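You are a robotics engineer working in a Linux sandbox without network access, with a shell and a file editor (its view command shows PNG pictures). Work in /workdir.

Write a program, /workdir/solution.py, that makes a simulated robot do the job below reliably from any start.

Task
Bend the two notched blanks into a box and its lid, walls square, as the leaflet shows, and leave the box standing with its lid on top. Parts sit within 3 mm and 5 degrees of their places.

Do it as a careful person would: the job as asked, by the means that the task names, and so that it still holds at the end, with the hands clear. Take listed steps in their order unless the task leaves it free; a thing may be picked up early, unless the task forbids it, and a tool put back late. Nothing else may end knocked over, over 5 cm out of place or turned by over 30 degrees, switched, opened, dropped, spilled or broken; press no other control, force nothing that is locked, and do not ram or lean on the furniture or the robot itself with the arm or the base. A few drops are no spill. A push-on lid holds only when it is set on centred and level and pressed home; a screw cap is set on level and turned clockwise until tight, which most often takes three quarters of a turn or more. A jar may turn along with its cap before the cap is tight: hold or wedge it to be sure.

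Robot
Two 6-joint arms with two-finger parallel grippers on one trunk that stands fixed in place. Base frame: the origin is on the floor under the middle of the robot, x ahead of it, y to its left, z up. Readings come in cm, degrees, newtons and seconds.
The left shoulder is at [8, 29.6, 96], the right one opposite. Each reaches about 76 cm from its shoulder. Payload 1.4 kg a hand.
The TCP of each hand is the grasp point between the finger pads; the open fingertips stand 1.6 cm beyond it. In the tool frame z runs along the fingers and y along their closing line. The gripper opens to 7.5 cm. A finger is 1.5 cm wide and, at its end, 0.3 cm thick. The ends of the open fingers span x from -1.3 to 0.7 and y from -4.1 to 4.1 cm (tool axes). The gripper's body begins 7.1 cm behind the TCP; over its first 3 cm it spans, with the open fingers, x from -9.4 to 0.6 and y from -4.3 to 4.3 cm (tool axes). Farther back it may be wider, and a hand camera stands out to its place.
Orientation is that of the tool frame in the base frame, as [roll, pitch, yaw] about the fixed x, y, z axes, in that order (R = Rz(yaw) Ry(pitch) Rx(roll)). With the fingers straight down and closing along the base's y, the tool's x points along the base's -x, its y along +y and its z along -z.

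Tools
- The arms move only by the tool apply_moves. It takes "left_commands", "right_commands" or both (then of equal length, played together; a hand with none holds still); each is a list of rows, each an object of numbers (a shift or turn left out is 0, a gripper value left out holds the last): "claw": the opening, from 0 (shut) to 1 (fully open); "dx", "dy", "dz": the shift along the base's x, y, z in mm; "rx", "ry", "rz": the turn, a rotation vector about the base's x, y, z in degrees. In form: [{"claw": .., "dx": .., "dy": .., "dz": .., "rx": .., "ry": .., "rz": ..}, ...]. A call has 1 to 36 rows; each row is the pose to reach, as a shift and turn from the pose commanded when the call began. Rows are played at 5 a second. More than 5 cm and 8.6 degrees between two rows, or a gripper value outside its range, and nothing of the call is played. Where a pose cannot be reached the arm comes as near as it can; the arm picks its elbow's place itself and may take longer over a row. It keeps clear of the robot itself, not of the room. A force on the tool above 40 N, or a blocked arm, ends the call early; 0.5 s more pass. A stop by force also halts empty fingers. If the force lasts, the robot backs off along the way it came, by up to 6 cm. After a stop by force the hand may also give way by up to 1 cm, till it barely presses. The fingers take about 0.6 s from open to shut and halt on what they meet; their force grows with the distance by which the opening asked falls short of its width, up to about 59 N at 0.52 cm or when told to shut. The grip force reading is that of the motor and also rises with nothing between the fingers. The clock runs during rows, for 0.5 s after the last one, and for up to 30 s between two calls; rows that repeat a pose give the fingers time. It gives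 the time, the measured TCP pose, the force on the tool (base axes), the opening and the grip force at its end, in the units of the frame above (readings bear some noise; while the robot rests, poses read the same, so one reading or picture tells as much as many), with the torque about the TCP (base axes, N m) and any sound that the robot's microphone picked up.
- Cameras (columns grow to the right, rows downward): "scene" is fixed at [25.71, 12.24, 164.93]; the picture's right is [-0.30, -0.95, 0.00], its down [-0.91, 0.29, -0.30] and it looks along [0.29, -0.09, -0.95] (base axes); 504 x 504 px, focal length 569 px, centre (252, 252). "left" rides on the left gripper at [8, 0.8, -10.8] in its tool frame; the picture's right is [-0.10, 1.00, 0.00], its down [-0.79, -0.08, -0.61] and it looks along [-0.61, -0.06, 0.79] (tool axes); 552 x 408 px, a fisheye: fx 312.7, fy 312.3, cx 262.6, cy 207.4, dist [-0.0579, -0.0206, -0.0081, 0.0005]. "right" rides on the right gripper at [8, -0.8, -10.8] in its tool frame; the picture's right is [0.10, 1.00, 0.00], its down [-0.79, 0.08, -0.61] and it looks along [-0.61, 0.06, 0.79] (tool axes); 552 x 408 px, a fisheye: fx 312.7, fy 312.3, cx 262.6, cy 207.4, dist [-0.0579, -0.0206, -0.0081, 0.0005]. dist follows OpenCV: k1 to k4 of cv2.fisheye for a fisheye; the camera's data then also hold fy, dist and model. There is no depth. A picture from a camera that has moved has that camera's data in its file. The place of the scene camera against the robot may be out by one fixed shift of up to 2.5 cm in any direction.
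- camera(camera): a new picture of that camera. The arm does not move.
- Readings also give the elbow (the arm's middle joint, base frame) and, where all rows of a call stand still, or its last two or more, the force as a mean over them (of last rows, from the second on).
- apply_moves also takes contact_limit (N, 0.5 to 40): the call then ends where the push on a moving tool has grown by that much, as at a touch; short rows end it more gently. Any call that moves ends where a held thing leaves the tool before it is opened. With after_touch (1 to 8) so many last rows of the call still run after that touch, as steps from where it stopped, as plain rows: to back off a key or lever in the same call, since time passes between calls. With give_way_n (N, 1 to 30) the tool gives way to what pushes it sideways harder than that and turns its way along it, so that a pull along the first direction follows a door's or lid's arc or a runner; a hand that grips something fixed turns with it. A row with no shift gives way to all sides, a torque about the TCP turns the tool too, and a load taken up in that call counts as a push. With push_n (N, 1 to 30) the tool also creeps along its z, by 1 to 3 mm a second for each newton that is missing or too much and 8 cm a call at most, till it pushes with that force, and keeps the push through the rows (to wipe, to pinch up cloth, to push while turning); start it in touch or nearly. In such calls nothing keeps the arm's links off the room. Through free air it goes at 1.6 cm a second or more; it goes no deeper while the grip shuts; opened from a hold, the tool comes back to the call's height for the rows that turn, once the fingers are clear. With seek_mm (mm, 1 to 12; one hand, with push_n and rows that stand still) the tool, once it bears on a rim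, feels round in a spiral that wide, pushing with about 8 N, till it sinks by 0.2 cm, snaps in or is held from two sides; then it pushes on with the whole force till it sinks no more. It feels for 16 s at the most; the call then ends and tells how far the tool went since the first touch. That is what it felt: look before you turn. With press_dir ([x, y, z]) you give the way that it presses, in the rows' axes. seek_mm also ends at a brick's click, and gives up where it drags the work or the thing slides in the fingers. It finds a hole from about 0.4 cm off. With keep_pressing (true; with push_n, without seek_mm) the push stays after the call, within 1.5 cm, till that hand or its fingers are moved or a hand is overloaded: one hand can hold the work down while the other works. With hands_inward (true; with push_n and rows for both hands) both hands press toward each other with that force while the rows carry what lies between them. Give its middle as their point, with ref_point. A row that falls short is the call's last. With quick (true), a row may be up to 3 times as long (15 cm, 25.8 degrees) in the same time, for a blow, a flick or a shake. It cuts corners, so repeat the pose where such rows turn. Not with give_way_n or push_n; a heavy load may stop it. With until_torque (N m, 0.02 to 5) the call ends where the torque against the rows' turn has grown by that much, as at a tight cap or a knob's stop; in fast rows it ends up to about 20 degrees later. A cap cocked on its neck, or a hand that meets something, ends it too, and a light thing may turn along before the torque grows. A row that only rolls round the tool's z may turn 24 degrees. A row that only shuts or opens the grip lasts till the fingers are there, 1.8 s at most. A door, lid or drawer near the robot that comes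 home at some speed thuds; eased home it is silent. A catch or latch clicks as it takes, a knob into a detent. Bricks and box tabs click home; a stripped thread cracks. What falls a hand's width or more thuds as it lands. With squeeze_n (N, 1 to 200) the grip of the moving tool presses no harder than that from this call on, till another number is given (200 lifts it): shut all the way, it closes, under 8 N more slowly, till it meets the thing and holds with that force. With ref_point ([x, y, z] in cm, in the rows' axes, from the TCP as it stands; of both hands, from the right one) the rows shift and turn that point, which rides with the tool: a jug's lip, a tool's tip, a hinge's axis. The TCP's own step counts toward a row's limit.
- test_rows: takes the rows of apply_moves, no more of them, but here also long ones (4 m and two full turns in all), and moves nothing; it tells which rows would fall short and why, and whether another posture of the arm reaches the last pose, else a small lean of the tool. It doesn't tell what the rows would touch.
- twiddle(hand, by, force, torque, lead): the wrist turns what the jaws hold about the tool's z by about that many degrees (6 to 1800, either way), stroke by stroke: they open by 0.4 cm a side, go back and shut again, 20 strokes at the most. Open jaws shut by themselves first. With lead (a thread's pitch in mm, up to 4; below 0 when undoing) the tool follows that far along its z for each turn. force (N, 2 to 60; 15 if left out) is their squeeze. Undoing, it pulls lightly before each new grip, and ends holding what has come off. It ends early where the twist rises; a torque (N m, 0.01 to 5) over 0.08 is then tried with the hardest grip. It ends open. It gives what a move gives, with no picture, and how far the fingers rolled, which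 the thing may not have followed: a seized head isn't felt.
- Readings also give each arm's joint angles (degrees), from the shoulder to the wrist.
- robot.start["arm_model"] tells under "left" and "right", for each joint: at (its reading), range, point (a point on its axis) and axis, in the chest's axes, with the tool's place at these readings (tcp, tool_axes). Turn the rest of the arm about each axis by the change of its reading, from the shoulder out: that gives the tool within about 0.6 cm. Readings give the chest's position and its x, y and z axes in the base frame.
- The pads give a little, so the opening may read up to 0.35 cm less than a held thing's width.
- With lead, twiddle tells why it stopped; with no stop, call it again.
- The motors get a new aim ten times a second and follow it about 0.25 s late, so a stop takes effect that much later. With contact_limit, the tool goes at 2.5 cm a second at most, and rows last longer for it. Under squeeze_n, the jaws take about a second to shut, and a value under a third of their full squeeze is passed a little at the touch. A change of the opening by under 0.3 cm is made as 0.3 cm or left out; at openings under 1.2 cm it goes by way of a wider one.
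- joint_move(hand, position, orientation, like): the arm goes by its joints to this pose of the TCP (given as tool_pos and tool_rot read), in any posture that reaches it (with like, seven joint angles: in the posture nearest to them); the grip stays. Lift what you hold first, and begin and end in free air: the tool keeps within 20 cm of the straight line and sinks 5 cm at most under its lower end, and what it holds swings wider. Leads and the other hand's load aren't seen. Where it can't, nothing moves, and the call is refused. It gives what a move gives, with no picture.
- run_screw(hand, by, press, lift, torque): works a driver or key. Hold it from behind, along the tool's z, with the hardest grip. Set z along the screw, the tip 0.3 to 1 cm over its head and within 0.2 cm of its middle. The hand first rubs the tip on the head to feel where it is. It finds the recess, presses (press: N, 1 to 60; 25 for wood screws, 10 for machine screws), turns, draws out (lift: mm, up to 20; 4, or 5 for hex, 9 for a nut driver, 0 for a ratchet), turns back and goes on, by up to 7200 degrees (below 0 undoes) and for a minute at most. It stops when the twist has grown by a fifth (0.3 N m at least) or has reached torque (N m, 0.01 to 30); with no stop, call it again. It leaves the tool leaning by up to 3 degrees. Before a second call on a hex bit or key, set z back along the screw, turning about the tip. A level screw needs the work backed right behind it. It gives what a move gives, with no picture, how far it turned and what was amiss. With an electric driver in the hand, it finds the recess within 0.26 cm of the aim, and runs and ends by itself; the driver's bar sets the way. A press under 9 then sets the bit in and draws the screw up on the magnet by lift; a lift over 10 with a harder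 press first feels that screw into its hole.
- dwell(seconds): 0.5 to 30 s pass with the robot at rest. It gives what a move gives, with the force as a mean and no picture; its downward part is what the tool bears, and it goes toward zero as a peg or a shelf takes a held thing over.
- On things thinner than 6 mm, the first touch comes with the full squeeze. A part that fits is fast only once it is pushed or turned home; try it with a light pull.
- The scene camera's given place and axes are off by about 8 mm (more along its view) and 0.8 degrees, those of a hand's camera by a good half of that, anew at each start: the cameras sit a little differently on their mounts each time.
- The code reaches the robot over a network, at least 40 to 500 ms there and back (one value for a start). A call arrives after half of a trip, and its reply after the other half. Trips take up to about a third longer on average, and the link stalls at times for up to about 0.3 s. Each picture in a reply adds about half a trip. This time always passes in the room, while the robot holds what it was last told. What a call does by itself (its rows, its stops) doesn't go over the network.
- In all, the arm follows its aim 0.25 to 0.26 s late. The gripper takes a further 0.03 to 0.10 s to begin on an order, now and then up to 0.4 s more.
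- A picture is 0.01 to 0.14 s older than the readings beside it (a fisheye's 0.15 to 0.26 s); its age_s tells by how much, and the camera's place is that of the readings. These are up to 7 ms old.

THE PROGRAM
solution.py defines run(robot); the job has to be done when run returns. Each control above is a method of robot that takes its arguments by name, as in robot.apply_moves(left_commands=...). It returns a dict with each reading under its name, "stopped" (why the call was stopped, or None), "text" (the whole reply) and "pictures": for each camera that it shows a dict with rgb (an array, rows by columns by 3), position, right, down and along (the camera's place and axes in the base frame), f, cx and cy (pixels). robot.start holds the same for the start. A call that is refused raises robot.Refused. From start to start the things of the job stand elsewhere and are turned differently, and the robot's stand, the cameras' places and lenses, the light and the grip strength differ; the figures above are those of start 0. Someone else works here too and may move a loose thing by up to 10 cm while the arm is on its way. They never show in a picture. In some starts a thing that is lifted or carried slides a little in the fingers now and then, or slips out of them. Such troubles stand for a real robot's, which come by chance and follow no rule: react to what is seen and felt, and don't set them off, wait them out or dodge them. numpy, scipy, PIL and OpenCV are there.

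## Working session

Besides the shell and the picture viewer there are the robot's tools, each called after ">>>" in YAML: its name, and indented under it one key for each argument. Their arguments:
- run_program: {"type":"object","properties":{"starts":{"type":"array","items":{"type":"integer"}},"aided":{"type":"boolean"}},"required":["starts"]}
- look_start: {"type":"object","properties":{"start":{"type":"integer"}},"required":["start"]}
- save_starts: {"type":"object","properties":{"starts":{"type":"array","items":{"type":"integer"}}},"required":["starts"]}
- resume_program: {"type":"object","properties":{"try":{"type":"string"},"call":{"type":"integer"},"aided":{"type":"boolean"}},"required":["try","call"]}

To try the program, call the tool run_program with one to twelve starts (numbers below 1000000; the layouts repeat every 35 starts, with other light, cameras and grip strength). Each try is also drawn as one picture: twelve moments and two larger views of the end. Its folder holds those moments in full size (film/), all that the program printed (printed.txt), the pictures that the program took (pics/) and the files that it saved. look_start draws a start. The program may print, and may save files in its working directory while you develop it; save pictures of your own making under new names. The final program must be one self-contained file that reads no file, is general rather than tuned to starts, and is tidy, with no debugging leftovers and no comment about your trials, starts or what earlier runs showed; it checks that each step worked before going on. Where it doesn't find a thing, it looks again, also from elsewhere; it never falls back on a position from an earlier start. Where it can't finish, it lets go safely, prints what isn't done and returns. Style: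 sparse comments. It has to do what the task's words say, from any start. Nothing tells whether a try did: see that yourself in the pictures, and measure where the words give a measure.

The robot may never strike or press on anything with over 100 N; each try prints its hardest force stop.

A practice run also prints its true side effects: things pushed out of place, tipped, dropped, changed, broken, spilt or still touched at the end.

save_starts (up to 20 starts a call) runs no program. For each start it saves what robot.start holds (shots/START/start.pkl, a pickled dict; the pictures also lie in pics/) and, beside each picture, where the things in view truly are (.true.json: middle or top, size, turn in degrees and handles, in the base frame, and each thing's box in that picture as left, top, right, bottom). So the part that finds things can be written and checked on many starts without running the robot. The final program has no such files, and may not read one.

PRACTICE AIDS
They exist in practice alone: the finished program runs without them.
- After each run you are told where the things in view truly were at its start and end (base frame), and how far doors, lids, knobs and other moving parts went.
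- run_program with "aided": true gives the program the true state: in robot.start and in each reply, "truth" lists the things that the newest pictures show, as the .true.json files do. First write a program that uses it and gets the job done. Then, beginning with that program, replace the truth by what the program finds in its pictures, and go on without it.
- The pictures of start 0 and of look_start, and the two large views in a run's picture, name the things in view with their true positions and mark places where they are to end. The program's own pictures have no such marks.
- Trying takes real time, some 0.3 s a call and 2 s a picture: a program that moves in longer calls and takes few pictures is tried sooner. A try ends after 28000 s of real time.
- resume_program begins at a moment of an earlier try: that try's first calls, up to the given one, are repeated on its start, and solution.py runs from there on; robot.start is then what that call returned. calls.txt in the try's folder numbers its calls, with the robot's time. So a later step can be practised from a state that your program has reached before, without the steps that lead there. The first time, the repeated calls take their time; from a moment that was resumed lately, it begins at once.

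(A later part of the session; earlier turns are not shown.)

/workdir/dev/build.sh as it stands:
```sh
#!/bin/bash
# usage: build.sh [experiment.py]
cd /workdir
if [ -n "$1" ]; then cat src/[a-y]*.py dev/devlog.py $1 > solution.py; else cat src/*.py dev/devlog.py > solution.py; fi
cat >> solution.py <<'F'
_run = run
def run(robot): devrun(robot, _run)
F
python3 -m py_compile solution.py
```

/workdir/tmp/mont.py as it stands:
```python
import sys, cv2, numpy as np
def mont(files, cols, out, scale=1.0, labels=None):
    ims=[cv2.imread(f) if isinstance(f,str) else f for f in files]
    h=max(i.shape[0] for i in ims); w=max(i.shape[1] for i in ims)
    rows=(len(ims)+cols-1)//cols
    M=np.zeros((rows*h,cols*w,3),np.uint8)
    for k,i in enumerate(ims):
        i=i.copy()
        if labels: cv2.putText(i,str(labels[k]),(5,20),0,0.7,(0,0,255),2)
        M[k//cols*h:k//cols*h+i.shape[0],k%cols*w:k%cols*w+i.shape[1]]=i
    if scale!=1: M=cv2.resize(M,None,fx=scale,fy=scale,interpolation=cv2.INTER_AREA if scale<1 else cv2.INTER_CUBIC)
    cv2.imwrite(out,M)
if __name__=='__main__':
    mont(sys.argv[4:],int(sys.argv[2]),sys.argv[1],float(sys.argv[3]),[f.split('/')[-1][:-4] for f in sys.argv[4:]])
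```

```bash
cd /workdir && cat src/f_plan.py; cat tmp/t4.py; cat dev/devlog.py
```

```text
# ---------------------------------------------------------------- planning

FINGER_SKIN = np.array([(x, s * y, z) for z in np.r_[1.56:0:-0.25, -0.3:-3.6:-0.4] for s in (-1, 1)
                        for x, y in np.linspace(*finger_corners(z), int(3.2 - 1.1 * min(z, 1)))])
PUSHED_TO = (60, 62, 90, 62)  # the jaws finish the long walls, and a block's face the far one, which is hard to get behind
Touch = namedtuple("Touch", "angle lever hold stray")


class Push:
    """One or many fingertip strokes on a flap. A row of `form` holds the tool's lean about x and y, its yaw,
    how far it turns with the flap, and the tip's place from the hinge and along it."""

    def __init__(self, tray, flap, form):
        self.tray, self.flap, self.form = tray, flap, form
        self.bias, self.reached = np.zeros(3), tray.angles[flap]
        x, y, yaw, self.follow, self.radius, self.along = form.T
        self.R = (turn(x, y) @ turn(z=yaw) @ DOWN)[..., :3, :3]

    def axes(self, angle):
        way, face = (v[self.flap] for v in self.tray.axes(np.full(4, angle)))
        return np.stack([way, HINGE[self.flap % 2], face])

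    def turned(self, angle):
        return rot(HINGE[self.flap] * (self.follow * angle)[..., None]) @ self.R

    def touch(self, r, u, h, tilt=5, slack=0.2):
        """From the fingers' points in the flap's axes: the lowest height over the flap; the lever of that touch,
        should the hand tilt so far toward the hinge; and how far the fingers can slide before they slip off."""
        wall, span = self.tray.wall, self.tray.span[self.flap]
        h = np.where((r > -0.15) & (r < wall + 0.1) & (np.abs(u) < span + 0.1), h, 9)
        lever = np.take_along_axis(r, (h + np.radians(tilt) * r).argmin(-1)[..., None], -1)[..., 0]
        hold = np.where(h < h.min(-1, keepdims=True) + slack, np.minimum(wall - r, span - np.abs(u)), -1).max(-1)
        return h.min(-1), np.maximum(lever, 0.3 * wall), hold

    def contact(self, angle, tilt=5):
        r, u, h = np.moveaxis(self.axes(angle) @ self.turned(angle) @ (FINGER_SKIN - TIP_MIDDLE).T, -2, 0)
        return self.touch(r + self.radius[..., None], u + self.along[..., None], h, tilt)

    def pose(self, angle):
        place = np.stack([self.radius, self.along, SHEET / 2 - self.contact(angle)[0]], -1) + self.bias
        tip = self.tray.reach[self.flap] * OUTWARD[self.flap] + place @ self.axes(angle)
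        return self.tray.pose @ frame(tip, self.turned(angle)) @ frame(-TIP_MIDDLE)

    def normal(self, angle):
        return self.tray.pose[:3, :3] @ self.axes(min(angle, 90))[2]

    def needed(self, angle):
        return self.force_at(self.contact(angle)[1])

    def force_at(self, lever):
        return 100 * self.tray.torque[self.flap] / lever

    def progress(self, T):
        """The flap's angle under a tool at T, its lever and foothold, and how far the tip has strayed."""
        P = apply(inv(self.tray.pose) @ T, np.vstack([FINGER_SKIN, TIP_MIDDLE])) - self.tray.reach[self.flap] * OUTWARD[self.flap]
        polar = P @ OUTWARD[self.flap] - 1j * P[:, 2]
        on = (abs(polar) > 0.45 * self.tray.wall) & (abs(polar) < self.tray.wall + 0.2) & (abs(P @ HINGE[self.flap]) < self.tray.span[self.flap] + 0.2)
        angle = max(np.degrees(np.angle(polar[on]).max(initial=-1)), self.reached - 5)
        r, u, h = self.axes(angle) @ P.T
        height, lever, hold = self.touch(r, u, h, slack=0.33)
        return Touch(angle, lever, hold if height < 0.4 else -1, vec(r[-1] - self.radius, u[-1] - self.along, 0))


def rate_pushes(world, arm, push):
    """The cost of each stroke, and the arm's spheres along it."""
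    tray, flap = push.tray, push.flap
    others, costs, bodies = sheet_solids(tray, flap) + [block_solid(tray)], [], []
    for angle in np.linspace(0, PUSHED_TO[flap], 3):
        T, force, axes = push.pose(angle), np.minimum(push.needed(angle), 60), push.axes(angle) @ tray.pose[:3, :3].T
        q, room = arm.solve(T)
        lead, K = arm.yielding(q, -force[:, None] * axes[2]), axes @ arm.stiffness(q) @ axes.T
        room = np.minimum(room, np.minimum(q + lead - arm.limits[:, 0], arm.limits[:, 1] - q - lead).min(-1))
        spheres = arm_spheres(arm, q, 0)
        cost = (norm(lead) / 22) ** 2 + 4 * lack(room - 2, 10) + 6 * lack(world.room(spheres, tray) - 0.3, 1.8)
        cost += 2 * lack(distance(spheres[0][:, 6:FINGERS.stop], others).min(1) + 0.1, 0.5)
        cost += (K[:, :2, 2] / K[:, 2:, 2]) ** 2 @ vec(3, 1.5) * (1.3 - angle / 90)  # a wrong force makes the tip slide
        cost += sum(0.4 * (tray.wall / push.contact(angle, tilt)[1]) ** 2 for tilt in (0, 8, 16))
        costs.append(cost + (force / 17) ** 2 + 12 * lack(push.contact(angle)[2], 0.35 + 0.2 * tray.wall))
        bodies.append(spheres[0])
    cost = (np.max(costs, 0) + np.mean(costs, 0)) / 2 + 0.3 * (push.along / 3) ** 2
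    return cost, np.stack(bodies, 1), spheres[1]


def plan_pushes(world, arm, tray, flap):
    """Good strokes for each of five places along the flap, by random search and refinement."""
    rng, count = world.rng, 8000
    lean = 68 * rng.random(count) ** 0.6 * np.exp(2j * np.pi * rng.random(count))
    places = np.linspace(-1, 1, 5) * min(tray.span[flap] - 1, 4.5)
    forms = np.c_[lean.real, lean.imag, rng.uniform(-180, 180, count), rng.uniform(-0.1, 0.8, count),
                  tray.wall - rng.uniform(0.1, 1, count), rng.choice(places, count)]
    kept = []
    for scale in (1, 0.6, 0.3):
        push = Push(tray, flap, forms)
        forms = forms[np.min([arm.solve(push.pose(a))[1] for a in (0, PUSHED_TO[flap])], 0) > 1]
        if len(forms):
            cost, bodies, radii = rate_pushes(world, arm, Push(tray, flap, forms))
            best = [k for place in places for k in [k for k in np.argsort(cost) if forms[k, 5] == place][:16]]
            kept += [(cost[k], forms[k], bodies[k], radii) for k in best]
            forms = np.repeat(forms[best], 15, 0)
            forms = forms + scale * vec(7, 7, 14, 0.12, 0.12, 0) * rng.standard_normal(forms.shape)
    return sorted(kept, key=lambda row: row[0])


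def plan_fold(world, tray, flaps):
    """A stroke for each hand, on opposite flaps and in line, so that the two hold the blank for each other."""
    best, (left, right) = (60,), world.rig.arms
    for a, b in (flaps, flaps[::-1]):
        theirs = plan_pushes(world, right, tray, b)
        for cost, form, body, radii in plan_pushes(world, left, tray, a):
            some = [row for row in theirs if row[1][5] == form[5] and cost + row[0] < best[0]]
            if some:
                bodies = np.stack([row[2] for row in some])
                free = np.min([apart((bodies[:, k], radii), (body[k], radii)) for k in range(3)], 0)
                total = cost + np.array([row[0] for row in some]) + 5 * lack(free - 0.6, 2.5)
                if total.min() < best[0]:
                    best = (total.min(), {left: Push(tray, a, form), right: Push(tray, b, some[total.argmin()][1])})
                    why = (float(cost), float(some[total.argmin()][0]), float(free[total.argmin()]))  # dev
    if len(best) == 1:
        raise Trouble(f"no clear way to bend the walls of the {tray.name}")
    note('plan', tray.name, np.array(why).round(1), *[f"{p.flap} {p.form.round(1).tolist()} N {p.needed(0):.0f}/{p.needed(PUSHED_TO[p.flap]):.0f} m {max([m for m in range(-12, 32, 2) if p.contact(PUSHED_TO[p.flap], m)[1] > 0.6 * tray.wall], default=-99)}" for p in best[1].values()])  # dev
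    return best[1]


def rate_poses(world, arm, T, touched, limit=40):
    """The cost of poses of the open hand, by the joints' room and the arm's distance from things."""
    q, room = arm.solve(T)
    cost = 4 * lack(room - 2, 20)
    some = cost < limit
    cost[some] += 6 * lack(world.room(arm_spheres(arm, q[some], 7.5), touched) - 0.3, 1.8)
    return cost


def grips_on(tray, from_rim, depth, places=(-1, 0, 1), most_lean=40):
    """Grips across the long walls, in the tray's frame, and what each costs by itself."""
    x, lean, way = (v.ravel() for v in np.meshgrid(places, np.arange(-most_lean, most_lean + 1, 8), (0, 180)))
    face = shift(z=-tray.wall) @ turn(x=180) if from_rim else np.eye(4)
    return face @ shift(x, 0, -depth) @ turn(y=lean) @ turn(z=way) @ DOWN @ frame(-TIP_MIDDLE), (lean / 35) ** 2 + (x / 4) ** 2


def rate_visits(world, arm, tray, poses, grips):
    """The cost of coming down to each grip at each pose of the tray."""
    T = np.reshape(poses, (-1, 1, 4, 4)) @ grips
    return np.maximum(rate_poses(world, arm, T, tray), 4 * lack(arm.solve(shift(z=tray.wall + 2.5) @ T)[1] - 2, 20))


def cheapest(costs, what):
    if not np.size(costs) or np.min(costs) > 30:
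        raise Trouble(f"no clear way to {what}")
    note('  cheapest', what, float(np.min(costs)))  # dev
    return np.unravel_index(np.argmin(costs), np.shape(costs))


def plan_visit(world, tray, grips, cost):
    """The empty hand and the one of these grips that are easiest."""
    costs = [cost + rate_visits(world, arm, tray, tray.pose, grips)[0] + 99 * (world.load(arm) is not None) for arm in world.rig.arms]
    i, k = cheapest(costs, f"reach the {tray.name}")
    return world.rig.arms[i], grips[k]


def standing(world, tray, rim_up):
    return shift(z=world.bench + SHEET / 2 + (0 if rim_up else tray.wall)) @ turn(x=180 * rim_up)


def rate_squaring(world, arm, tray, grips):
    """The cost, by goal and grip, of standing the tray on the bench with its far end at a bare block; and the goals."""
    goals, costs, (x, y) = [], [], tray.reach[:2]
    for owner in [each for each in world.trays if each is tray or each.vacated is not None]:
        for flap, u in [(NEAR, 0)] + [(flap, u) for flap in LONG for u in (-4, -2, 0, 2, 4)]:
            foot = apply(owner.block, (owner.reach[flap] - 0.1) * OUTWARD[flap] + u * HINGE[flap]) * (1, 1, 0)
            goal = frame(foot) @ turn(z=heading(owner.block) + 90 * flap + 180) @ shift(-x) @ standing(world, tray, tray.rim_up)
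            free = distance(apply(goal, cuboid((-x - 3, x - 3), (-y, y), (0, -tray.wall))), world.solids([tray])).min()
            borne = world.bareness(apply(goal, cuboid((-5, 2), (-2, 2), (0, 0))))
            goals.append(goal)
            costs.append([6 * lack(free - 0.5, 2) + 3 * lack(borne, 2).mean() + (owner is not tray) + 0.5 * (flap != NEAR) + 0.02 * u * u])
    return costs + np.maximum(*[rate_visits(world, arm, tray, goals @ shift(back), grips) for back in (0, -3)]), np.array(goals)


def rate_picking(world, arm, tray, grips):
    cost = rate_visits(world, arm, tray, tray.pose, grips)[0]
    return cost + (0 if tray.squared else rate_squaring(world, arm, tray, grips)[0].min(0))


def rate_carrying(world, tray, goals):
    """The cost, by arm, goal and grip, of moving the tray with the same side up; and the grips."""
    if tray.holder is not None:
        grips = inv(tray.seat)[None]
        return [rate_visits(world, arm, tray, goals, grips) + 99 * (arm is not tray.holder) for arm in world.rig.arms], grips
    grips, cost = grips_on(tray, tray.rim_up, tray.grip_depth)
    return [cost + rate_picking(world, arm, tray, grips) + rate_visits(world, arm, tray, goals, grips) for arm in world.rig.arms], grips


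def free_spots(world, tray, rim_up):
    """Poses in which the tray could stand on the bench, with their costs."""
    x, y, yaw = (v.ravel() for v in np.meshgrid(np.arange(22, 60, 2.0), np.arange(-20, 42, 2.0), np.arange(-90, 90, 15)))
    spots = shift(x, y) @ turn(z=yaw) @ standing(world, tray, rim_up)
    cost = 6 * lack(world.margin(apply(spots, tray.hull()[::4])).min(-1) - 1.5, 5) + ((x - 38) / 25) ** 2 + ((y - 8) / 25) ** 2
    chosen = []
    for k in np.argsort(cost)[:3000]:
        if cost[k] < 8 and len(chosen) < 40 and all(np.hypot(x[k] - x[j], y[k] - y[j]) + abs(yaw[k] - yaw[j]) / 8 > 5 for j in chosen):
            chosen.append(k)
    return np.concatenate([spots[chosen], spots[chosen] @ turn(z=180)]), np.tile(cost[chosen], 2)


def plan_carrying(world, tray):
    """The hand, its grip, and a spot to stand the tray on, the same side up."""
    spots, cost = free_spots(world, tray, tray.rim_up)
    costs, grips = rate_carrying(world, tray, spots)
    i, j, k = cheapest(np.array(costs) + cost[:, None], f"set the {tray.name} down")
    return world.rig.arms[i], grips[k], spots[j]


def plan_squaring(world, tray):
    costs, goals = rate_squaring(world, tray.holder, tray, inv(tray.seat)[None])
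    return goals[cheapest(costs, f"square the far wall of the {tray.name}")[0]]


def lid_seat(box_pose, box):
    return box_pose @ turn(x=180) @ shift(z=box.wall + SHEET / 2)


# The lid's way onto the box: its roll, pitch and yaw, and its low corner's offset and depth below the rim.
APPROACH = ((12, 5, 1.5, 1, 6.5, -3), (12, 5, 1.5, 1.5, 3.5, -1.6), (12, 5, 1.5, 0.5, 0.5, -0.8))
ENTRY = ((12, 5, 1.5, 0.5, 0.5, 0.65), (12, 5, 1.5, -0.6, 0.4, 0.65), (12, 0, 1, -0.9, 0.2, 0.7), (12, 0, 0, -1, -0.6, 0.7),
         (0, 0, 0, -1, -1.1, 0.9))


def lid_way(lid, grip, side):
    """Those poses, from the lid's seat, with the low corner at the camera's end of the lid."""
    end = np.sign(apply(grip, (8, 0, -10.8))[0])
    corner = vec(end * lid.reach[FAR], side * lid.reach[LEFT], -lid.wall)
    roll, pitch, yaw, x, y, depth = np.array(APPROACH + ENTRY).T
    return shift(corner[0] + end * x, corner[1] + side * y, -depth) @ turn(-side * roll, end * pitch, -end * side * yaw) @ frame(-corner)


def rate_covering(world, box_poses):
    """The cost of putting the lid on, by arm, side of its low corner, pose of the box and grip; and the grips."""
    seats = lid_seat(box_poses, world.box)
    costs, grips = rate_carrying(world, world.lid, seats)
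    ways = np.array([[lid_way(world.lid, grip, side)[[0, 2, -1]] @ grip for grip in grips] for side in (-1, 1)])
    hands = seats[:, None, None] @ ways[:, None]
    return np.array([cost + 4 * lack(arm.solve(hands)[1].min(-1) - 2, 15) for arm, cost in zip(world.rig.arms, costs)]), grips


def plan_covering(world):
    """The hand, its grip on the lid, the way round that the lid goes on, and its poses on the way."""
    costs, grips = rate_covering(world, world.box.pose @ BOTH_WAYS)
    i, side, way, k = cheapest(costs, "carry the lid to the box")
    return world.rig.arms[i], grips[k], BOTH_WAYS[way], lid_way(world.lid, grips[k], 2 * side - 1)


def plan_turn(world, tray):
    """How one hand passes the tray to the other, which sets it down the other way up: the giver, its grip,
    the tray's pose at the meeting, the taker's grip, and the spot."""
    from_rim = tray.rim_up
    spots, spot_cost = free_spots(world, tray, not from_rim)
    if tray is world.box and len(spots):
        covering = rate_covering(world, spots)[0].min((0, 1, 3))
        spot_cost = spot_cost + np.tile(np.minimum(covering.reshape(2, -1).min(0), 10), 2)
    cheapest(spot_cost, f"set the {tray.name} down")
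    gives, give_cost = grips_on(tray, from_rim, tray.grip_depth) if tray.holder is None else (inv(tray.seat)[None], np.zeros(1))
    takes, take_cost = grips_on(tray, not from_rim, tray.grip_depth, np.arange(-5, 5.1))
    rng, plans, costs = world.rng, [], []
    for giver in [tray.holder] if tray.holder else world.rig.arms:
        taker = world.rig.other(giver)
        picking = give_cost + (0 if tray.holder else rate_picking(world, giver, tray, gives))
        setting = take_cost + spot_cost[:, None] + rate_visits(world, taker, tray, spots, takes)
        g, t = (rng.choice(len(c), 60000, p=np.exp(c.min() - c) / np.exp(c.min() - c).sum()) for c in (picking / 1.5, setting.min(0) / 1.5))
        meet = frame(rng.uniform((26, -10, world.bench + 9), (46, 20, world.bench + 24), (60000, 3)), Rotation.random(60000, rng).as_matrix())
        for scale in (1, 0.5, 0.25):
            poses = meet @ gives[g], meet @ takes[t], meet @ takes[t] @ shift(z=-6)
            cost = picking[g] + setting.min(0)[t] + (meet[:, 2, 3] - world.bench) / 8
            cost += 2 * lack(np.maximum(world.margin(meet[:, :3, 3] * (1, 1, 0) + UP * world.bench), 0), 8)
            cost += sum(4 * lack(arm.solve(T)[1] - 2, 25) for arm, T in zip((giver, taker, taker), poses))
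            some = np.argsort(cost)[:400]
            mine, theirs = (arm_spheres(arm, arm.solve(T[some])[0], 7.5) for arm, T in zip((giver, taker), poses))
            gap = np.array([apart((a, mine[1]), (b, theirs[1])) for a, b in zip(mine[0], theirs[0])])
            cost = cost[some] + 8 * lack(gap - 0.8, 1.8) + sum(4 * lack(world.room(s, carried=tray) - 1, 3) for s in (mine, theirs))
            best = some[np.argsort(cost)[:40]]
            plans.append((giver, gives[g[best[0]]], meet[best[0]], takes[t[best[0]]], spots[setting[:, t[best[0]]].argmin()]))
            costs.append(cost.min())
            g, t = np.repeat(g[best], 60), np.repeat(t[best], 60)
            meet = nudge(np.repeat(meet[best], 60, 0), scale * vec(12, 12, 12, 3, 3, 3) * rng.standard_normal((2400, 6)))
    return plans[cheapest(costs, f"turn the {tray.name} over")[0]]
exec(open('dev/tools.py').read())
import time
from multiprocessing import Pool
def one(k):
    out=[]
    globals()['note']=lambda *a: out.append(' '.join(f'{x:.1f}' if isinstance(x,float) else str(x) for x in a[2:]))
    job=layout(k); w=job.world; t0=time.time()
    for t in w.trays: t.angles[:]=(58,90,90,90)
    X,Y=np.meshgrid(np.arange(10,70,.5),np.arange(-40,50,.5),indexing='ij')
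    w.bare=cv2.distanceTransform(((X>BAULK[k][0]-33)&(Y<LAY[k][0][1]+22)&(Y>LAY[k][1][1]-10)).astype('u1'),cv2.DIST_L2,5)/2
    try:
        a,g,m,t,s=plan_turn(w,w.box)
        d=lambda g:'x%.0f l%.0f'%(apply(g,TIP_MIDDLE)[0],np.degrees(np.arcsin(g[0,2])))
        out.append(f'{a.side[0]} {d(g)}')
        def grab(t,a,g):
            t.vacated=t.pose; t.holder=a; t.seat=inv(g); G=plan_squaring(w,t); t.angles[0]=90; out.append(f'SQ {G[:2,3].round()} {heading(G):.0f}')
        grab(w.box,a,g); a,g,m,t,s=plan_turn(w,w.box); w.box.holder=None; w.box.pose=s
        a,g,_,_=plan_covering(w); grab(w.lid,a,g); plan_covering(w)
    except Trouble as e: out.append('FAIL '+str(e))
    return f'{k} {time.time()-t0:.0f}s '+' | '.join(out)
with Pool(2) as p:
    for r in p.map(one,range(len(LAY))): print(r)


# ---- development only
import pickle, traceback
np.set_printoptions(precision=2, suppress=True, linewidth=170)
LOG=[]; NOTES=[]
def note(*a):
    s=' '.join(f'{x:.2f}' if isinstance(x,float) else str(x) for x in a); NOTES.append(f'[{len(LOG)-1}] '+s)
def keep(**k): LOG[-1].setdefault('keep',[]).append(k)
def _strip(r): return {k:({c:{a:b for a,b in p.items() if a!='rgb'} for c,p in v.items()} if k=='pictures' else v) for k,v in r.items()}
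class Proxy:
    def __init__(s,r): s._r=r; s.start=r.start; s.Refused=r.Refused; LOG.append(dict(name='start',kw={},r=_strip(r.start)))
    def __getattr__(s,n):
        def f(**kw):
            r=getattr(s._r,n)(**kw); LOG.append(dict(name=n,kw=kw,r=_strip(r)))
            if r.get('stopped'): note('STOPPED',r['stopped'][:150])
            for k in r:
                if 'out of reach' in k or 'sound' in k or 'hear' in k: note('!!',k,r[k])
            return r
        return f
def truth(name):
    for t in LOG[-1]['r'].get('truth',[]):
        if t['name']==name: return t
def flaps(w):
    return [ (truth(f'{a} {w} flap') or {}).get('now') for a in('first long','second long','first end','second end')]
def devrun(robot,f):
    try: f(Proxy(robot))
    except Exception: NOTES.append(traceback.format_exc()); print(traceback.format_exc()[-150:])
    pickle.dump(LOG,open('log.pkl','wb')); open('notes.txt','w').write('\n'.join(NOTES)+'\n')
def told(tray):
    for e in LOG[::-1]:
        if 'truth' in e['r']: break
    T={t['name']:t for t in e['r'].get('truth',[])}
    if not T: return ''
    w=tray.name; b=T.get('wide box blank' if w=='box' else 'narrow lid blank',{}); k=T.get(w+' forming block',{})
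    return ' '.join(str(v) for v in([T.get(f'{a} {w} flap',{}).get('now') for a in('first end','second long','second end','first long')],b.get('centre'),b.get('yaw'),b.get('tilt'),k.get('centre'))).replace(',','').replace('None','-')
def resumed(robot):
    job=Job(robot)
    for a in job.rig.arms:
        q=np.delete(robot.start[a.side+'_joint angles'],2)
        a.first=np.eye(4); a.first=inv(a.chain(q)[0])@a.reading
    return job
```

```bash
cd /workdir && dev/build.sh && cat dev/tools.py && ls runs | tail -5
```

```text
import sys, glob, pickle, os
sys.path[:0]=['/workdir/tmp','/workdir/dev']
from mont import mont
for f in sorted(glob.glob('/workdir/src/*.py')): exec(compile(open(f).read(),f,'exec'))
np.set_printoptions(precision=2, suppress=True, linewidth=170)
def note(*a): print(*a)
def keep(**k): pass
def load(run):
    d=glob.glob(f'/workdir/runs/{run}')[-1]
    L=pickle.load(open(d+'/log.pkl','rb')); st={}; files=sorted(glob.glob(d+'/pics/*.png'),key=lambda f:int(f.split('/')[-1].split('_')[0])); k=0; byc={}
    for f in files: byc.setdefault(f.split('_')[-1][:-4],[]).append(f)
    for e in L:
        st={**st,**e['r']}; e['state']=st
        for c,p in e['r'].get('pictures',{}).items(): p['file']=byc[c].pop(0)
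    return L
def pic(e,c=None):
    p=e['r']['pictures']; p=p[c] if c else list(p.values())[0]
    if 'rgb' not in p: p['rgb']=cv2.imread(p['file'])[...,::-1].copy()
    return p
def toolpose(st,h): return frame(st[h+'_tool_pos'],Rotation.from_euler('xyz',st[h+'_tool_rot'],degrees=True).as_matrix())
def bgr(p,g=.75): return (255*(p['rgb'][...,::-1]/255.)**g).astype('u1').copy()
def draw(im,view,tray,T,angles,others=(),col=(0,0,255),k=1):
    for u in visible_edges(view,tray,T,angles,others)[2]: cv2.circle(im,tuple(np.round((u+.5)*k-.5).astype(int)),0 if k<2 else 1,col,-1)
BOX=lambda:Tray('box',14,5.4,3.6,4.4); LID=lambda:Tray('lid',14.4,5.8,2.2,3.0)
LAY=[((47.7,13.7,18),(46.8,-4.9,2)),((45.3,11.1,1),(51.1,-10,30)),((36.3,7.1,14),(37.3,-13,-11)),((44.8,20.7,-18),(45.1,-.2,-38)),((49.8,15.5,7),(48.3,2.9,2)),((48,10.5,-5),(52.3,-5.2,10)),((41.8,8,-15),(47.5,-4.6,-12)),((51.9,5.7,-17),(47.5,-13.7,2)),((47.1,12,-14),(47.8,-7.7,-14)),((48,22,26),(51.9,-1.2,12)),((53.5,1.7,23),(45.7,-14.2,0)),((41.5,-.4,-16),(42.9,-14.8,26)),((43.8,10.4,11),(45,-3,-10)),((43.6,16.8,3),(44.7,3.5,-37)),((47.8,14.6,-32),(45.9,-8.8,33)),((41.4,18.3,-36),(40.8,2.2,-3)),((44.5,.6,18),(44.5,-16,24)),((36.4,9.2,-21),(32.1,-11.8,-38)),((41.4,14.6,-21),(47.5,-.8,-19)),((43.5,17,-20),(42.6,-4.5,26)),
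 ((51,24,-35),(53,0,30)),((52,23,35),(52,-17,35))]
def fake(lay,gap=2.5):
    class R: Refused=KeyError; start=pickle.load(open('/workdir/shots/14/start.pkl','rb'))
    job=Job(R); w=job.world
    for t,p in zip(w.trays,lay): t.pose=shift(p[0],p[1],76+t.block_height)@turn(z=p[2]); pass
    w.baulk=shift(max(t.pose[0,3]+11 for t in w.trays)+gap,0,76)
    for a in job.rig.arms: a.mount=a.given_mount=inv(a.reading)@View(R.start['pictures'][a.side]).pose
    return job
BAULK=[(63.0,2.5),(62.2,2.0),(51.5,1.5),(62.0,0.0),(66.4,-0.5),(69.4,0.0),(57.9,2.5),(68.4,-2.0),(65.8,-1.5),(62.2,0.0),(69.2,-1.0),(59.6,-0.5),(57.0,3.5),(62.5,0.5),(64,2.0),(58.2,-2.0),(63.2,3.0),(50,0.0),(58.7,-2.5),(56.6,-0.5),(66,0),(64,0)]
def layout(k):
    job=fake(LAY[k]); job.world.baulk=shift(BAULK[k][0],0,76)@turn(z=BAULK[k][1]); return job
def sheet(run,idx,cols=3,k=1,crop=None,scale=1,out='/workdir/tmp/m.png'):
    L=load(run) if isinstance(run,str) else run; ims=[]
    for i in idx:
        p=pic(L[i]); v=View(p); im=cv2.resize(bgr(p),None,fx=k,fy=k,interpolation=cv2.INTER_CUBIC)
        for K in L[i].get('keep',[]):
            v.pose=K['cam']; h=cv2.imdecode(K['hidden'],0); v.clear_to=h if h.max()>1 else 255-255*h; t=BOX() if K['name']=='box' else LID()
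            draw(im,v,t,nudge(K['T'],K['x']),K['angles']+K['x'][6:],K['others'],k=k)
        if crop: im=im[crop[0]*k:crop[1]*k,crop[2]*k:crop[3]*k]
        ims.append(im)
    mont(ims,cols,out,scale,[str(i) for i in idx])
class Done(BaseException): pass
class Replay:
    """Feeds a logged run's replies back; raises Done after call `upto`."""
    class Refused(Exception): pass
    def __init__(s,run,upto=10**9):
        s.L=load(run) if isinstance(run,str) else run; s.i=0; s.upto=upto; s.start=s.L[0]['r']
    def __getattr__(s,n):
        def f(**kw):
            s.i+=1
            if s.i>s.upto or s.i>=len(s.L): raise Done
            e=s.L[s.i]; assert e['name']==n,(s.i,e['name'],n)
            if e['r'].get('pictures'): pic(e)
            return e['r']
        return f
def replay(run,upto):
    """Runs that run's own solution.py up to a call; gives its globals and the frames' locals."""
    G={}; exec(compile(open(glob.glob(f'/workdir/runs/{run}')[-1]+'/solution.py').read(),'sol','exec'),G)
    try: G['_run'](G['Proxy'](Replay(run,upto)))
    except BaseException as e:
        tb=e.__traceback__; F={}
        while tb: F[tb.tb_frame.f_code.co_name]=tb.tb_frame.f_locals; tb=tb.tb_next
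        if not isinstance(e,Done): print('ended by',repr(e))
        return G,F
027_start18
027_start8
028_start1
028_start6
028_start8
```

>>> run_program:
  starts: [1]
  aided: true

```text
start 1: the program ran to its end; ended at 739 s after 445 calls; force stops 0; side effects: tin body is still touched; tin body long a is still touched; tin body long b is still touched; picture: runs/029_start1/film.png
truly, at the start (base frame, cm): 
truly, at the end (base frame, cm): 
truly, parts that move: second long lid flap turns from 0 (shut) to 90 (open) degrees: 0 at the start, 0 to 89 on the way, 89 at the end; first long lid flap turns from 0 (shut) to 90 (open) degrees: 0 at the start, 0 to 88.8 on the way, 88.8 at the end; second end lid flap turns from 0 (shut) to 90 (open) degrees: 0 at the start, 0 to 90.6 on the way, 90.6 at the end; first end lid flap turns from 0 (shut) to 90 (open) degrees: 0 at the start, 0 to 67.4 on the way, 67.4 at the end; first long box flap turns from 0 (shut) to 90 (open) degrees: 91.3 at the start, 91.3 to 91.3 on the way, 91.3 at the end; first end box flap turns from 0 (shut) to 90 (open) degrees: 70 at the start, 70 to 70 on the way, 70 at the end; second end box flap turns from 0 (shut) to 90 (open) degrees: 89.9 at the start, 89.9 to 89.9 on the way, 89.9 at the end; second long box flap turns from 0 (shut) to 90 (open) degrees: 90 at the start, 90 to 90 on the way, 90 at the end
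Looking again: lost sight of the lid.
  ~~~~~~~~~~~~~~~~~~~~~~~~~~~~~~~~~~~~~~~~~~~~~~~~~~~~~~~~~~~~^~~~~~~~~~~~~~~~~~~~
TypeError: can't multiply sequence by non-int of type 'numpy.bool'
```

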